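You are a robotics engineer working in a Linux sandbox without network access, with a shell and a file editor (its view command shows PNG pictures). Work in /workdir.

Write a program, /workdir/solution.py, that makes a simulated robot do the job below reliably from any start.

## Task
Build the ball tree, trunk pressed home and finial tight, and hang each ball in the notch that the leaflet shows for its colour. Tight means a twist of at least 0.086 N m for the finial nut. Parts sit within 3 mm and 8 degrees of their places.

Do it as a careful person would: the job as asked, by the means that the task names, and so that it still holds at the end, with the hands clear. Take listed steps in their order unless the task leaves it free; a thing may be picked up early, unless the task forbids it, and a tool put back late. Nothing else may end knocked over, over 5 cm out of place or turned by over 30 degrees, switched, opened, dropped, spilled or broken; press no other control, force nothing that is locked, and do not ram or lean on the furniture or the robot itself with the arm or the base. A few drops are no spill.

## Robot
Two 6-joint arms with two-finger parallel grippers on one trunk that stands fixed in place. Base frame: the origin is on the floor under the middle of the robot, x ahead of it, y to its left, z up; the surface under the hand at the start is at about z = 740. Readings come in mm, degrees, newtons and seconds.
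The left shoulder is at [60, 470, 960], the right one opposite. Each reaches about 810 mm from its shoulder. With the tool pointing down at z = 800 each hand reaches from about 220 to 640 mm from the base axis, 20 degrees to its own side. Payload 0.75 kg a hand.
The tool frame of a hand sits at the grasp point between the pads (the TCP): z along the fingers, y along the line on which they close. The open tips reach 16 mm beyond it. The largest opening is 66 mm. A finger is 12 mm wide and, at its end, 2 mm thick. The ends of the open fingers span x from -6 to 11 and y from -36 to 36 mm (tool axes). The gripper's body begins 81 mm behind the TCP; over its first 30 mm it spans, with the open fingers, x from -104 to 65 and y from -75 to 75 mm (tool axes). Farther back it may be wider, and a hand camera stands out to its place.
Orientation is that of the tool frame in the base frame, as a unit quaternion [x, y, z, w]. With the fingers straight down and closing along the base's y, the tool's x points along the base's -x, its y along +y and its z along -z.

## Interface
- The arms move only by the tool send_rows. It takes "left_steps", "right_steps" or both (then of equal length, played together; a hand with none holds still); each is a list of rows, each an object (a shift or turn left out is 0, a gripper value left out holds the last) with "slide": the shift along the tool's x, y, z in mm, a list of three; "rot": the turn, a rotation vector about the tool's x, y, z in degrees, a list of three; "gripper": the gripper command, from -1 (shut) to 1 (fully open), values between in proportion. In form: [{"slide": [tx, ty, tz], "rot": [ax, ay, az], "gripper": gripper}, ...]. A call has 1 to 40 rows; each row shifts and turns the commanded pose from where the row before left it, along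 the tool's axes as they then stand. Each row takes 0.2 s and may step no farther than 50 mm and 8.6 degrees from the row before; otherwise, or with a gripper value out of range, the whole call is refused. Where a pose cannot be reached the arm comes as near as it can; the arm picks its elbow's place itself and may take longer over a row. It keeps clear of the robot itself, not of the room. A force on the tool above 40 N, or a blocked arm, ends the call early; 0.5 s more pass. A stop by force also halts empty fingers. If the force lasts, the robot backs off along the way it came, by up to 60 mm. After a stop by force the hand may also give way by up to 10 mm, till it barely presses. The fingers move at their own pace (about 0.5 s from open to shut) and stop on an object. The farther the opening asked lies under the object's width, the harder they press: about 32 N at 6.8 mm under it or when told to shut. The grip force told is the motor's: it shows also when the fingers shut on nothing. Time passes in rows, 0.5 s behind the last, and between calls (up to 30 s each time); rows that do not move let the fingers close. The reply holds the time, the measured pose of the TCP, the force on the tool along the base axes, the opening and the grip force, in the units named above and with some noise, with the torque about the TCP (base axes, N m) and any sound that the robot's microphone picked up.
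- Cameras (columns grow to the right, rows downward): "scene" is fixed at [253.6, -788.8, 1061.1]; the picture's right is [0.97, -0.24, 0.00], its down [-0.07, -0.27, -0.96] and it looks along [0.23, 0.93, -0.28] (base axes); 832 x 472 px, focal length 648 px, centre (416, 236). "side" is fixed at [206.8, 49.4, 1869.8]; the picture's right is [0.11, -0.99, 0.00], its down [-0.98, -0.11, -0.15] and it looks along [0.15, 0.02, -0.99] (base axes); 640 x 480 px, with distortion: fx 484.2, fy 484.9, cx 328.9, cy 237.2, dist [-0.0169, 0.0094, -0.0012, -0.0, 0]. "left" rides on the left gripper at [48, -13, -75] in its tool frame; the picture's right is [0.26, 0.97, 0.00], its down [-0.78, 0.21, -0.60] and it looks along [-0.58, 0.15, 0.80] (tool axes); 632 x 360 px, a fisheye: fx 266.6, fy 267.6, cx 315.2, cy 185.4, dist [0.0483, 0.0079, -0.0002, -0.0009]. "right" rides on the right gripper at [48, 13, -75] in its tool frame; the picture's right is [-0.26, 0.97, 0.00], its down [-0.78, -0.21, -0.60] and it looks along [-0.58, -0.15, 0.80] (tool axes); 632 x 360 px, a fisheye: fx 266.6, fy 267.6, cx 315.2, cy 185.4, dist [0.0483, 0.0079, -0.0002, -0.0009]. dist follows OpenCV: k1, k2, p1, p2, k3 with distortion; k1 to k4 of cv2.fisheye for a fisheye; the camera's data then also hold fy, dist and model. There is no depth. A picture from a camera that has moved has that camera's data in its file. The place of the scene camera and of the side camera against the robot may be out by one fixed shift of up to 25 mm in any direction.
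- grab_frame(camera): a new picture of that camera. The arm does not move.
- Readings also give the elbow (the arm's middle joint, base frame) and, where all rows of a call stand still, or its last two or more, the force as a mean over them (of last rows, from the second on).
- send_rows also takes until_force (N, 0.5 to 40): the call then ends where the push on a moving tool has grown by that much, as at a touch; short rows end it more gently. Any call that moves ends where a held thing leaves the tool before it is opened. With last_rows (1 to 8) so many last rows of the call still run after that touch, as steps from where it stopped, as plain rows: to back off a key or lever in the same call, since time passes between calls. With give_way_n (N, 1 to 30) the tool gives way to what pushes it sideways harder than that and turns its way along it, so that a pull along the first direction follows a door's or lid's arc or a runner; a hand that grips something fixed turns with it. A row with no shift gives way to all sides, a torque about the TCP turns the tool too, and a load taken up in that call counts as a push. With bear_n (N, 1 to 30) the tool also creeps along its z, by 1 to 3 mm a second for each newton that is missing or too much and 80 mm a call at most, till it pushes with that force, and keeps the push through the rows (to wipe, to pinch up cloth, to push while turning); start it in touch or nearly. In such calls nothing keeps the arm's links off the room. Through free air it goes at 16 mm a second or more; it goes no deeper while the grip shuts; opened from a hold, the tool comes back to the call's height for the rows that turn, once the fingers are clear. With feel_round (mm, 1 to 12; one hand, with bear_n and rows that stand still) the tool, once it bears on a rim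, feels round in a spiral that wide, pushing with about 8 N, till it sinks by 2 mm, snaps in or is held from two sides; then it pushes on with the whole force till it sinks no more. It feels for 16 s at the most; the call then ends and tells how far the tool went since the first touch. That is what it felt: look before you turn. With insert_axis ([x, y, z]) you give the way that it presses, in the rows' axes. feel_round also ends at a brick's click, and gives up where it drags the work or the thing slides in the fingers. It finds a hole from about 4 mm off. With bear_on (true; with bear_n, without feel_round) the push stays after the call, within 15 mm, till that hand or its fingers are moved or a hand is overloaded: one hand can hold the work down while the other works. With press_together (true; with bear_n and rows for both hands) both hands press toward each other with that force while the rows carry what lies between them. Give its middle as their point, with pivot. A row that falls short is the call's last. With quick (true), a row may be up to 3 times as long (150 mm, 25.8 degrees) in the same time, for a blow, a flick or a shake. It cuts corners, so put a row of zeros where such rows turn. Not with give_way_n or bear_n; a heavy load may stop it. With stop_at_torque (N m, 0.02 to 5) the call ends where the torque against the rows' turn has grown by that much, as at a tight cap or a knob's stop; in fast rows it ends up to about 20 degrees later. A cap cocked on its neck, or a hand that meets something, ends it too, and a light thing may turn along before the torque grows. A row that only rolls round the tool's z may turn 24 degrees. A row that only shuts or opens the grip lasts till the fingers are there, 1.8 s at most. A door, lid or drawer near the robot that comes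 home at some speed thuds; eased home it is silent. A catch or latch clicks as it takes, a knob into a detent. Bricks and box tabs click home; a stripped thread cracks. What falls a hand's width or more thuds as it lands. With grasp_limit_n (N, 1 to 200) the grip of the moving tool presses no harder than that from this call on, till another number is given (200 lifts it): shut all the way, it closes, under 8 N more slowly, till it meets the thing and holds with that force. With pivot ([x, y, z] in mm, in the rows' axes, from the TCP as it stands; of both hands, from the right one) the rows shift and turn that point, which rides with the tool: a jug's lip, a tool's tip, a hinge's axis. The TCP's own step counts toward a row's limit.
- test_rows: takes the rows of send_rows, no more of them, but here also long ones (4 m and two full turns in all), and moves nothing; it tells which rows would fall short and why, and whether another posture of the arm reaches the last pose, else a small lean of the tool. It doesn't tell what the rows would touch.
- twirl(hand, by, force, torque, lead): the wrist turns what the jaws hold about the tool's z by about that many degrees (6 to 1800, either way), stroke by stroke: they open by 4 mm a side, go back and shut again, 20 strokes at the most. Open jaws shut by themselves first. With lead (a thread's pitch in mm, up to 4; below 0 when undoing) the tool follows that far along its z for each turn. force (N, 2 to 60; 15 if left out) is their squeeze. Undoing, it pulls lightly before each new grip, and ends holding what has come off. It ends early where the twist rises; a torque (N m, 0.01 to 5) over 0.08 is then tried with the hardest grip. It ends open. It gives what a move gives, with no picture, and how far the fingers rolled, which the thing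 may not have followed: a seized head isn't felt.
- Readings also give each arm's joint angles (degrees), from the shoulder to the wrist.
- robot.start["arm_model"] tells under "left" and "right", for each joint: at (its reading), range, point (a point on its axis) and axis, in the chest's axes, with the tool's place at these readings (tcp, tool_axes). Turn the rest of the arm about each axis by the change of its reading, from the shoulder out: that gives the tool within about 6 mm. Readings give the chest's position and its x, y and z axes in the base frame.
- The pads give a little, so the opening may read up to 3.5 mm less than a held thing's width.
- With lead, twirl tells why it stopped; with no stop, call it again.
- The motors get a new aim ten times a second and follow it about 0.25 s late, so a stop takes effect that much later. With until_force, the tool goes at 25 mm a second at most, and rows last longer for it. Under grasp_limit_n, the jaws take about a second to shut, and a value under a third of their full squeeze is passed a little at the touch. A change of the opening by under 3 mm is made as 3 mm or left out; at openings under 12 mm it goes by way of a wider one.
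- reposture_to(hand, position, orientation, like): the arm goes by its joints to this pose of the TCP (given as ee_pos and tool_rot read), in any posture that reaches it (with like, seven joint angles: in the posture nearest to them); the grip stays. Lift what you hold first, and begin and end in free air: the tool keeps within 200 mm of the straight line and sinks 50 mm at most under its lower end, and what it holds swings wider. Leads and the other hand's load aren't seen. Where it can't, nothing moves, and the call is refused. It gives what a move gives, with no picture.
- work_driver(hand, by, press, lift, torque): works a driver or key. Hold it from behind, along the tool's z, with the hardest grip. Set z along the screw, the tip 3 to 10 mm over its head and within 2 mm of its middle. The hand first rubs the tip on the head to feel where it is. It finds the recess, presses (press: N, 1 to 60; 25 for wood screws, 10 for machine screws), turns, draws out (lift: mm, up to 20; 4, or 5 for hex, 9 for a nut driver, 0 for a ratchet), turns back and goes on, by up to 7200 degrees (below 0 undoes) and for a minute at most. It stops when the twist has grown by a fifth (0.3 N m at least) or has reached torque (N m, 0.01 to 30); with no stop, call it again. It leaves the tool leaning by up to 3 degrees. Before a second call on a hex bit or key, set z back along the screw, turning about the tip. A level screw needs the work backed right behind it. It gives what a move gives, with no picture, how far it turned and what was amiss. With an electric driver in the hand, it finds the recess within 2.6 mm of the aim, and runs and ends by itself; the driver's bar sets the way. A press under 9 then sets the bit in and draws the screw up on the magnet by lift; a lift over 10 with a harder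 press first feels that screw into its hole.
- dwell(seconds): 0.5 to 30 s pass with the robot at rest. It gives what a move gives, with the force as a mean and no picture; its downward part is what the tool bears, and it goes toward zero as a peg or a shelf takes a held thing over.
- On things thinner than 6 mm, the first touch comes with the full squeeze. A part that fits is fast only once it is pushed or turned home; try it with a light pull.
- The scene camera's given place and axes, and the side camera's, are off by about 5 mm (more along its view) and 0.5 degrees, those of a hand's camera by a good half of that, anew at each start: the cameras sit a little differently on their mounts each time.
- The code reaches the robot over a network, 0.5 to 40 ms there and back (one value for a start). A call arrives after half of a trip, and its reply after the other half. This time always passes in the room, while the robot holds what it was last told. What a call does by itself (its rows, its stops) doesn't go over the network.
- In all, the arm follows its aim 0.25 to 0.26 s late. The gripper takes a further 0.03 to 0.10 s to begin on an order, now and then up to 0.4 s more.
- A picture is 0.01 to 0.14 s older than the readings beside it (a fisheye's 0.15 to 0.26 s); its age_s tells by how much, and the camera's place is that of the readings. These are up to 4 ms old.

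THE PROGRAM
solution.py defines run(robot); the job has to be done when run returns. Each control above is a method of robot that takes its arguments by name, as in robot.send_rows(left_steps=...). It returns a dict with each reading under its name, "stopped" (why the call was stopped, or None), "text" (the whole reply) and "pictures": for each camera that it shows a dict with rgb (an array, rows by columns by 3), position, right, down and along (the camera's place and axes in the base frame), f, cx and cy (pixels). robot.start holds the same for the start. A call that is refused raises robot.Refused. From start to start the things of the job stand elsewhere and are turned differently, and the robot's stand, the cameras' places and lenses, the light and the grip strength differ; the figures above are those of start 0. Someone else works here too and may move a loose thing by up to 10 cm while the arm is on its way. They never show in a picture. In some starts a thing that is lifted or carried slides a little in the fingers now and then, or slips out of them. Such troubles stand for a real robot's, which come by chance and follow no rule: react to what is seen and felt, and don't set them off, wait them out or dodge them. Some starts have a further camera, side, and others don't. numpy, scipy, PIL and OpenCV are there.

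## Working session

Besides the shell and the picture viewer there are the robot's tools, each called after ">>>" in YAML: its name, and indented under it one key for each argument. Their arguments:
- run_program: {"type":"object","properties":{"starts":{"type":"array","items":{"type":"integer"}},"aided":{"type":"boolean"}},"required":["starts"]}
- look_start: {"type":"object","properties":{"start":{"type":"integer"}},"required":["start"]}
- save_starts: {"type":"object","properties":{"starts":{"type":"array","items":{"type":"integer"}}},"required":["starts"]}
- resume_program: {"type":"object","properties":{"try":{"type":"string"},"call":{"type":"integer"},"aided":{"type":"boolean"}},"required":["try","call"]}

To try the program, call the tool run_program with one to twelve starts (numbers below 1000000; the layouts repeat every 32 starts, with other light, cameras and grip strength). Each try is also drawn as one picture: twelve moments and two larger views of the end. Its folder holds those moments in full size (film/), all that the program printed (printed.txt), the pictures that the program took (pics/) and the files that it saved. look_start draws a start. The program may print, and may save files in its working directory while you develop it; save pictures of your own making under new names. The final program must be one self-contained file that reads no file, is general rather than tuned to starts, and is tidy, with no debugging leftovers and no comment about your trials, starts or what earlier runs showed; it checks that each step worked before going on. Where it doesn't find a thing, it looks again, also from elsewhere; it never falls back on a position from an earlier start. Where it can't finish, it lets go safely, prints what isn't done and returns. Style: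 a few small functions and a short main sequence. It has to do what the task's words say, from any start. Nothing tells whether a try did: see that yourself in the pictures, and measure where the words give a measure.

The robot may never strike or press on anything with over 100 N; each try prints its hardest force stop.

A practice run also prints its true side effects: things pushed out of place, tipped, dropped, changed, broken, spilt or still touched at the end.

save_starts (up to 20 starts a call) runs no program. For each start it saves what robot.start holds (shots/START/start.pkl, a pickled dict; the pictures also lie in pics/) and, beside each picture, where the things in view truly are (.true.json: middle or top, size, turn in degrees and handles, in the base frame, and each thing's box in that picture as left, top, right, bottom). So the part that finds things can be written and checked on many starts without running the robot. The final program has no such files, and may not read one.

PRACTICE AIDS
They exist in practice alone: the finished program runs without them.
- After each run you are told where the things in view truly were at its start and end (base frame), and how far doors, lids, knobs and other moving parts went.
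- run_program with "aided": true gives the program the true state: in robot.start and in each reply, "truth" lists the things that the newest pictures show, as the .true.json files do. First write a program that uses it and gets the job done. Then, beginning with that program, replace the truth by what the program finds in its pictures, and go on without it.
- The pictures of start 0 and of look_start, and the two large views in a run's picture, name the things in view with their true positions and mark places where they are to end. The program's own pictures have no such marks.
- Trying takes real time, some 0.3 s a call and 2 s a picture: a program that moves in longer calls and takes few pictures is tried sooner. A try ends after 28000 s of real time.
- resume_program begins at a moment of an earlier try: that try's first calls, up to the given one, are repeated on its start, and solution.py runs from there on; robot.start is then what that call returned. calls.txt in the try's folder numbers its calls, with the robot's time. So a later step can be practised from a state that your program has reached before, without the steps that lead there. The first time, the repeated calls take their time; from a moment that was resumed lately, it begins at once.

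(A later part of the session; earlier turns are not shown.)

View /workdir/v/a.png

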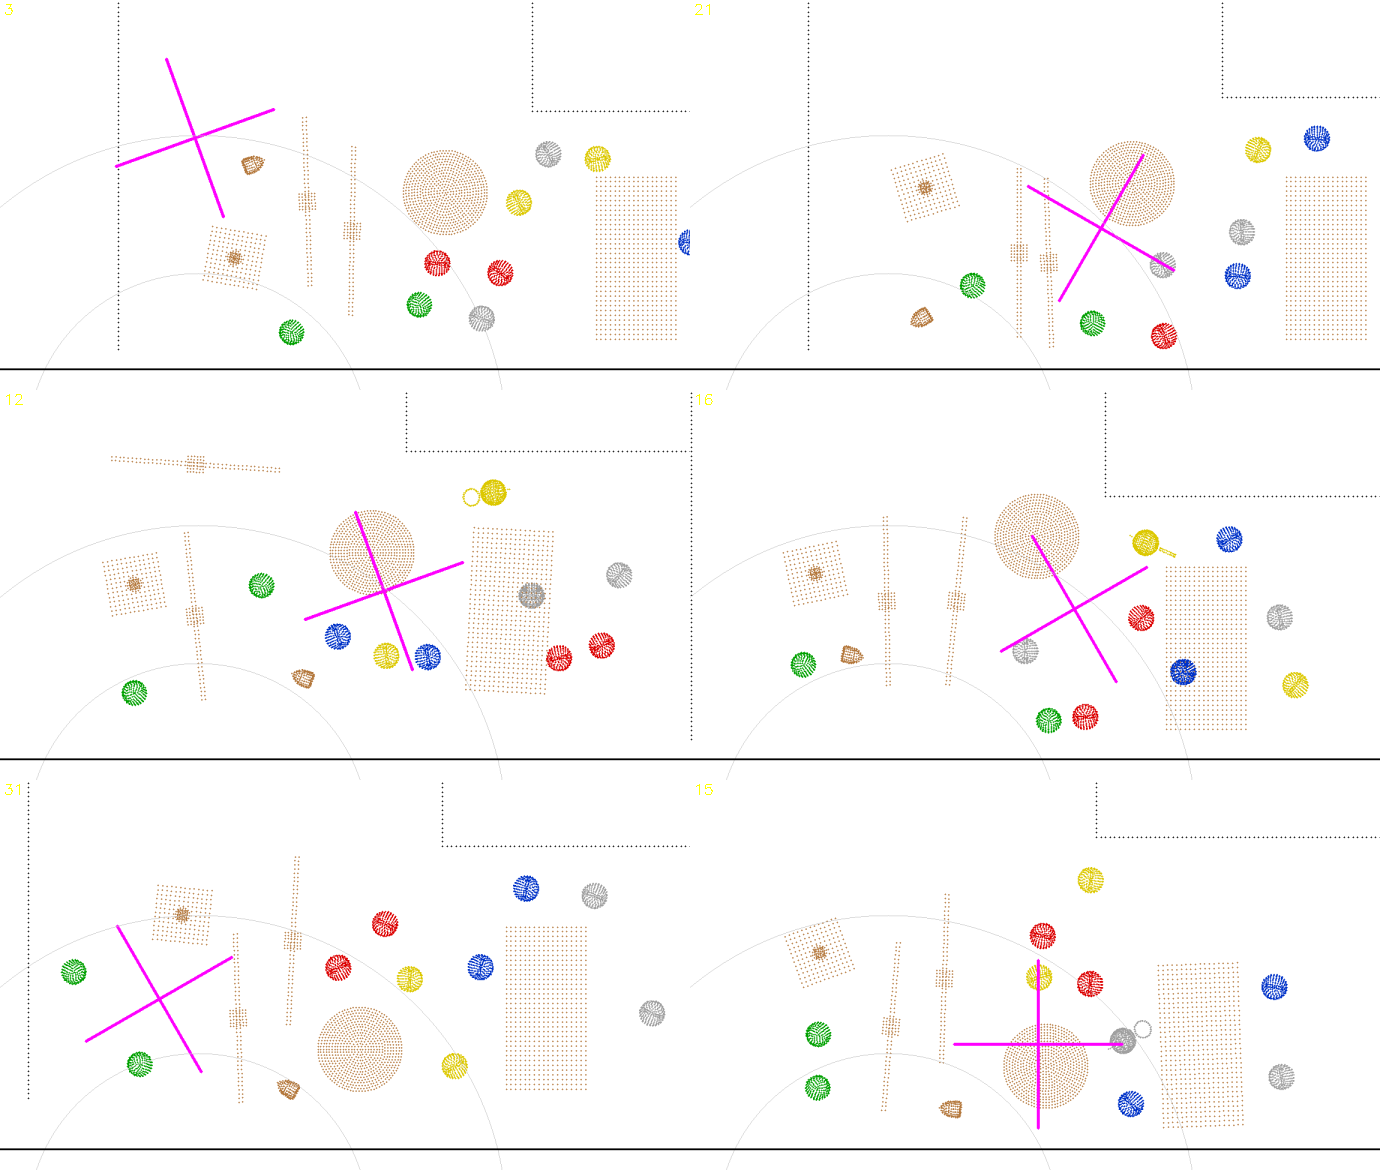

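```bash
cd /workdir; grep -l "until_force" runs/0*/solution.py | tr '\n' ' '; echo; grep -n -B6 -A8 "until_force" runs/013_start4/solution.py runs/014_start4/solution.py | cut -c1-220 | head -60; echo ----; cat runs/022_start4/solution.py | cut -c1-220 | tail -32; tail -25 runs/022_start4/out.txt | cut -c1-160
```

```text
----
import sys; sys.path.insert(0,'/workdir/dev')
from lib import *
def run(robot):
    robot=Logged(robot); say=robot.say; T=truths(robot.start['truth'])
    x,r=Hand(robot,'left'),Hand(robot,'right')
    calib(r,T['ball board'][0]); upover(r,np.array([400,-400,0]))
    calib(x,T['tree base'][0]); upover(x,np.array([400,400,0]),1050)
    c=np.array([350,60,1050.]); R=downward(-40); x.swing((c,R))
    r.swing(r.facing(c+Z*90,downward(50,65),420)); robot.note(tag='grip')
    for roll in (0,45,90,135,-45,-90,-135,165):
        x.swing((c,downward(-55,0,roll))); x.read(robot.dwell(seconds=.5)); r.look(); robot.note(other=x.pose,w=x.width)
    x.grip(29)
    for lean,roll in ((0,0),(0,90),(50,0),(50,90),(65,45)):
        x.swing((c+Z*lean,downward(-110,lean,roll))); x.read(robot.dwell(seconds=.5)); r.look(); robot.note(other=x.pose,w=x.width)
    for p in ([150,470,900],[200,470,850],[230,470,800],[260,470,780],[200,300,850],[230,300,800],[260,300,780],[300,300,760]):
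        x.command=x.command; a=x.command; b=(np.array(p,float),downward(0))
        say(p,robot.test_rows(left_steps=[{'slide':(a[1].T@(b[0]-a[0])).tolist(),'rot':turn_vector(a[1].T@b[1]).tolist()}])['text'][:300])
[24] cal [-0.0, -0.28, -0.02, 4.5, -1.86, 0.64, 4.7, 2.13, -3.89, -0.01, -0.08, -0.01] [-5.1 13.2 -0.9] [0.17, 0.26, 0.25, 0.22, 0.28, 0.15, 0.34, 0.29]
[52] cal [-0.0, -0.23, 0.42, 4.32, -1.99, -0.07, -0.45, 1.32, -0.48, -0.25, -0.11, -0.02] [ 8.9 14.4  0.1] [0.37, 0.31, 0.32, 0.25, 0.29, 0.27, 0.32, 0.38, 0.26
```

```bash
cd /workdir; grep -n -i "bear_n\|stop_at_torque" runs/01[1-9]*/solution.py runs/02[01]*/solution.py | cut -c1-260; echo; sed -n 1,200p runs/016_start4/solution.py | grep -n -i -A7 "press\|bear" | cut -c1-240 | head -40; grep -i "press\|bear\|push" runs/01[3-7]_start4/out.txt | cut -c1-200 | head -20
```

```text
runs/013_start4/solution.py:23:    x.send([x.command]*3,free=False,bear_n=25,feel_round=3); say(x.reply['text'][:300],placed(x.pose,tip)-base[0],x.force)
runs/014_start4/solution.py:23:    x.send([x.command]*3,free=False,bear_n=25,feel_round=3); say(x.reply['text'][:300],placed(x.pose,tip)-base[0],x.force)
runs/014_start4/solution.py:28:    x.send([x.command]*15,free=False,bear_n=30); tell('pressed'); x.look(); tell()

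15:    x.line(shifted(x.pose,Z*100)); base=(np.array([481.8,308.2,768]),turn(Z*131.5)); upover(x,base[0]); R=downward(x.bearing(base[0]))
16-    x.swing((base[0]+Z*245,R)); robot.note(tag='over'); v=x.look(); tell('over')
17-    f=Fit([v],nut_outline,compose(x.pose,held),[2,2,2,2,2,2]); say('held',show(held),show(compose(inverse(x.pose),f.pose)),f.score); held=compose(inverse(x.pose),f.pose)
18-    f=Fit([v],base_outline,base,[3,3,.5,.3,.3,.1]); say('base',show(f.pose),f.score,f.seen); b=f.pose
19-    end=placed(held,-14*Z); x.line((b[0]+Z*206-R@end,R)); x.trim(b[0]+Z*204,end); x.look(); tell('above',placed(x.pose,end)-b[0])
20-    for z in (201,198,195,192,188):
21-        x.line((b[0]+Z*z-R@end,R),step=3,free=False); x.look(); tell('in',z,placed(x.pose,end)-b[0])
22-        if x.force[2]>14: break
runs/014_start4/out.txt:[59] pressed [520.1 319.9 894.2] [ 0.7  0.4 21.4] w 8.9 [1.34, 0.34, 20.16] [] tree base [509 309 754] y-49 t0; notched arm [487 457 747] y-2 t0; green bead [293 377 756] y79 t
```

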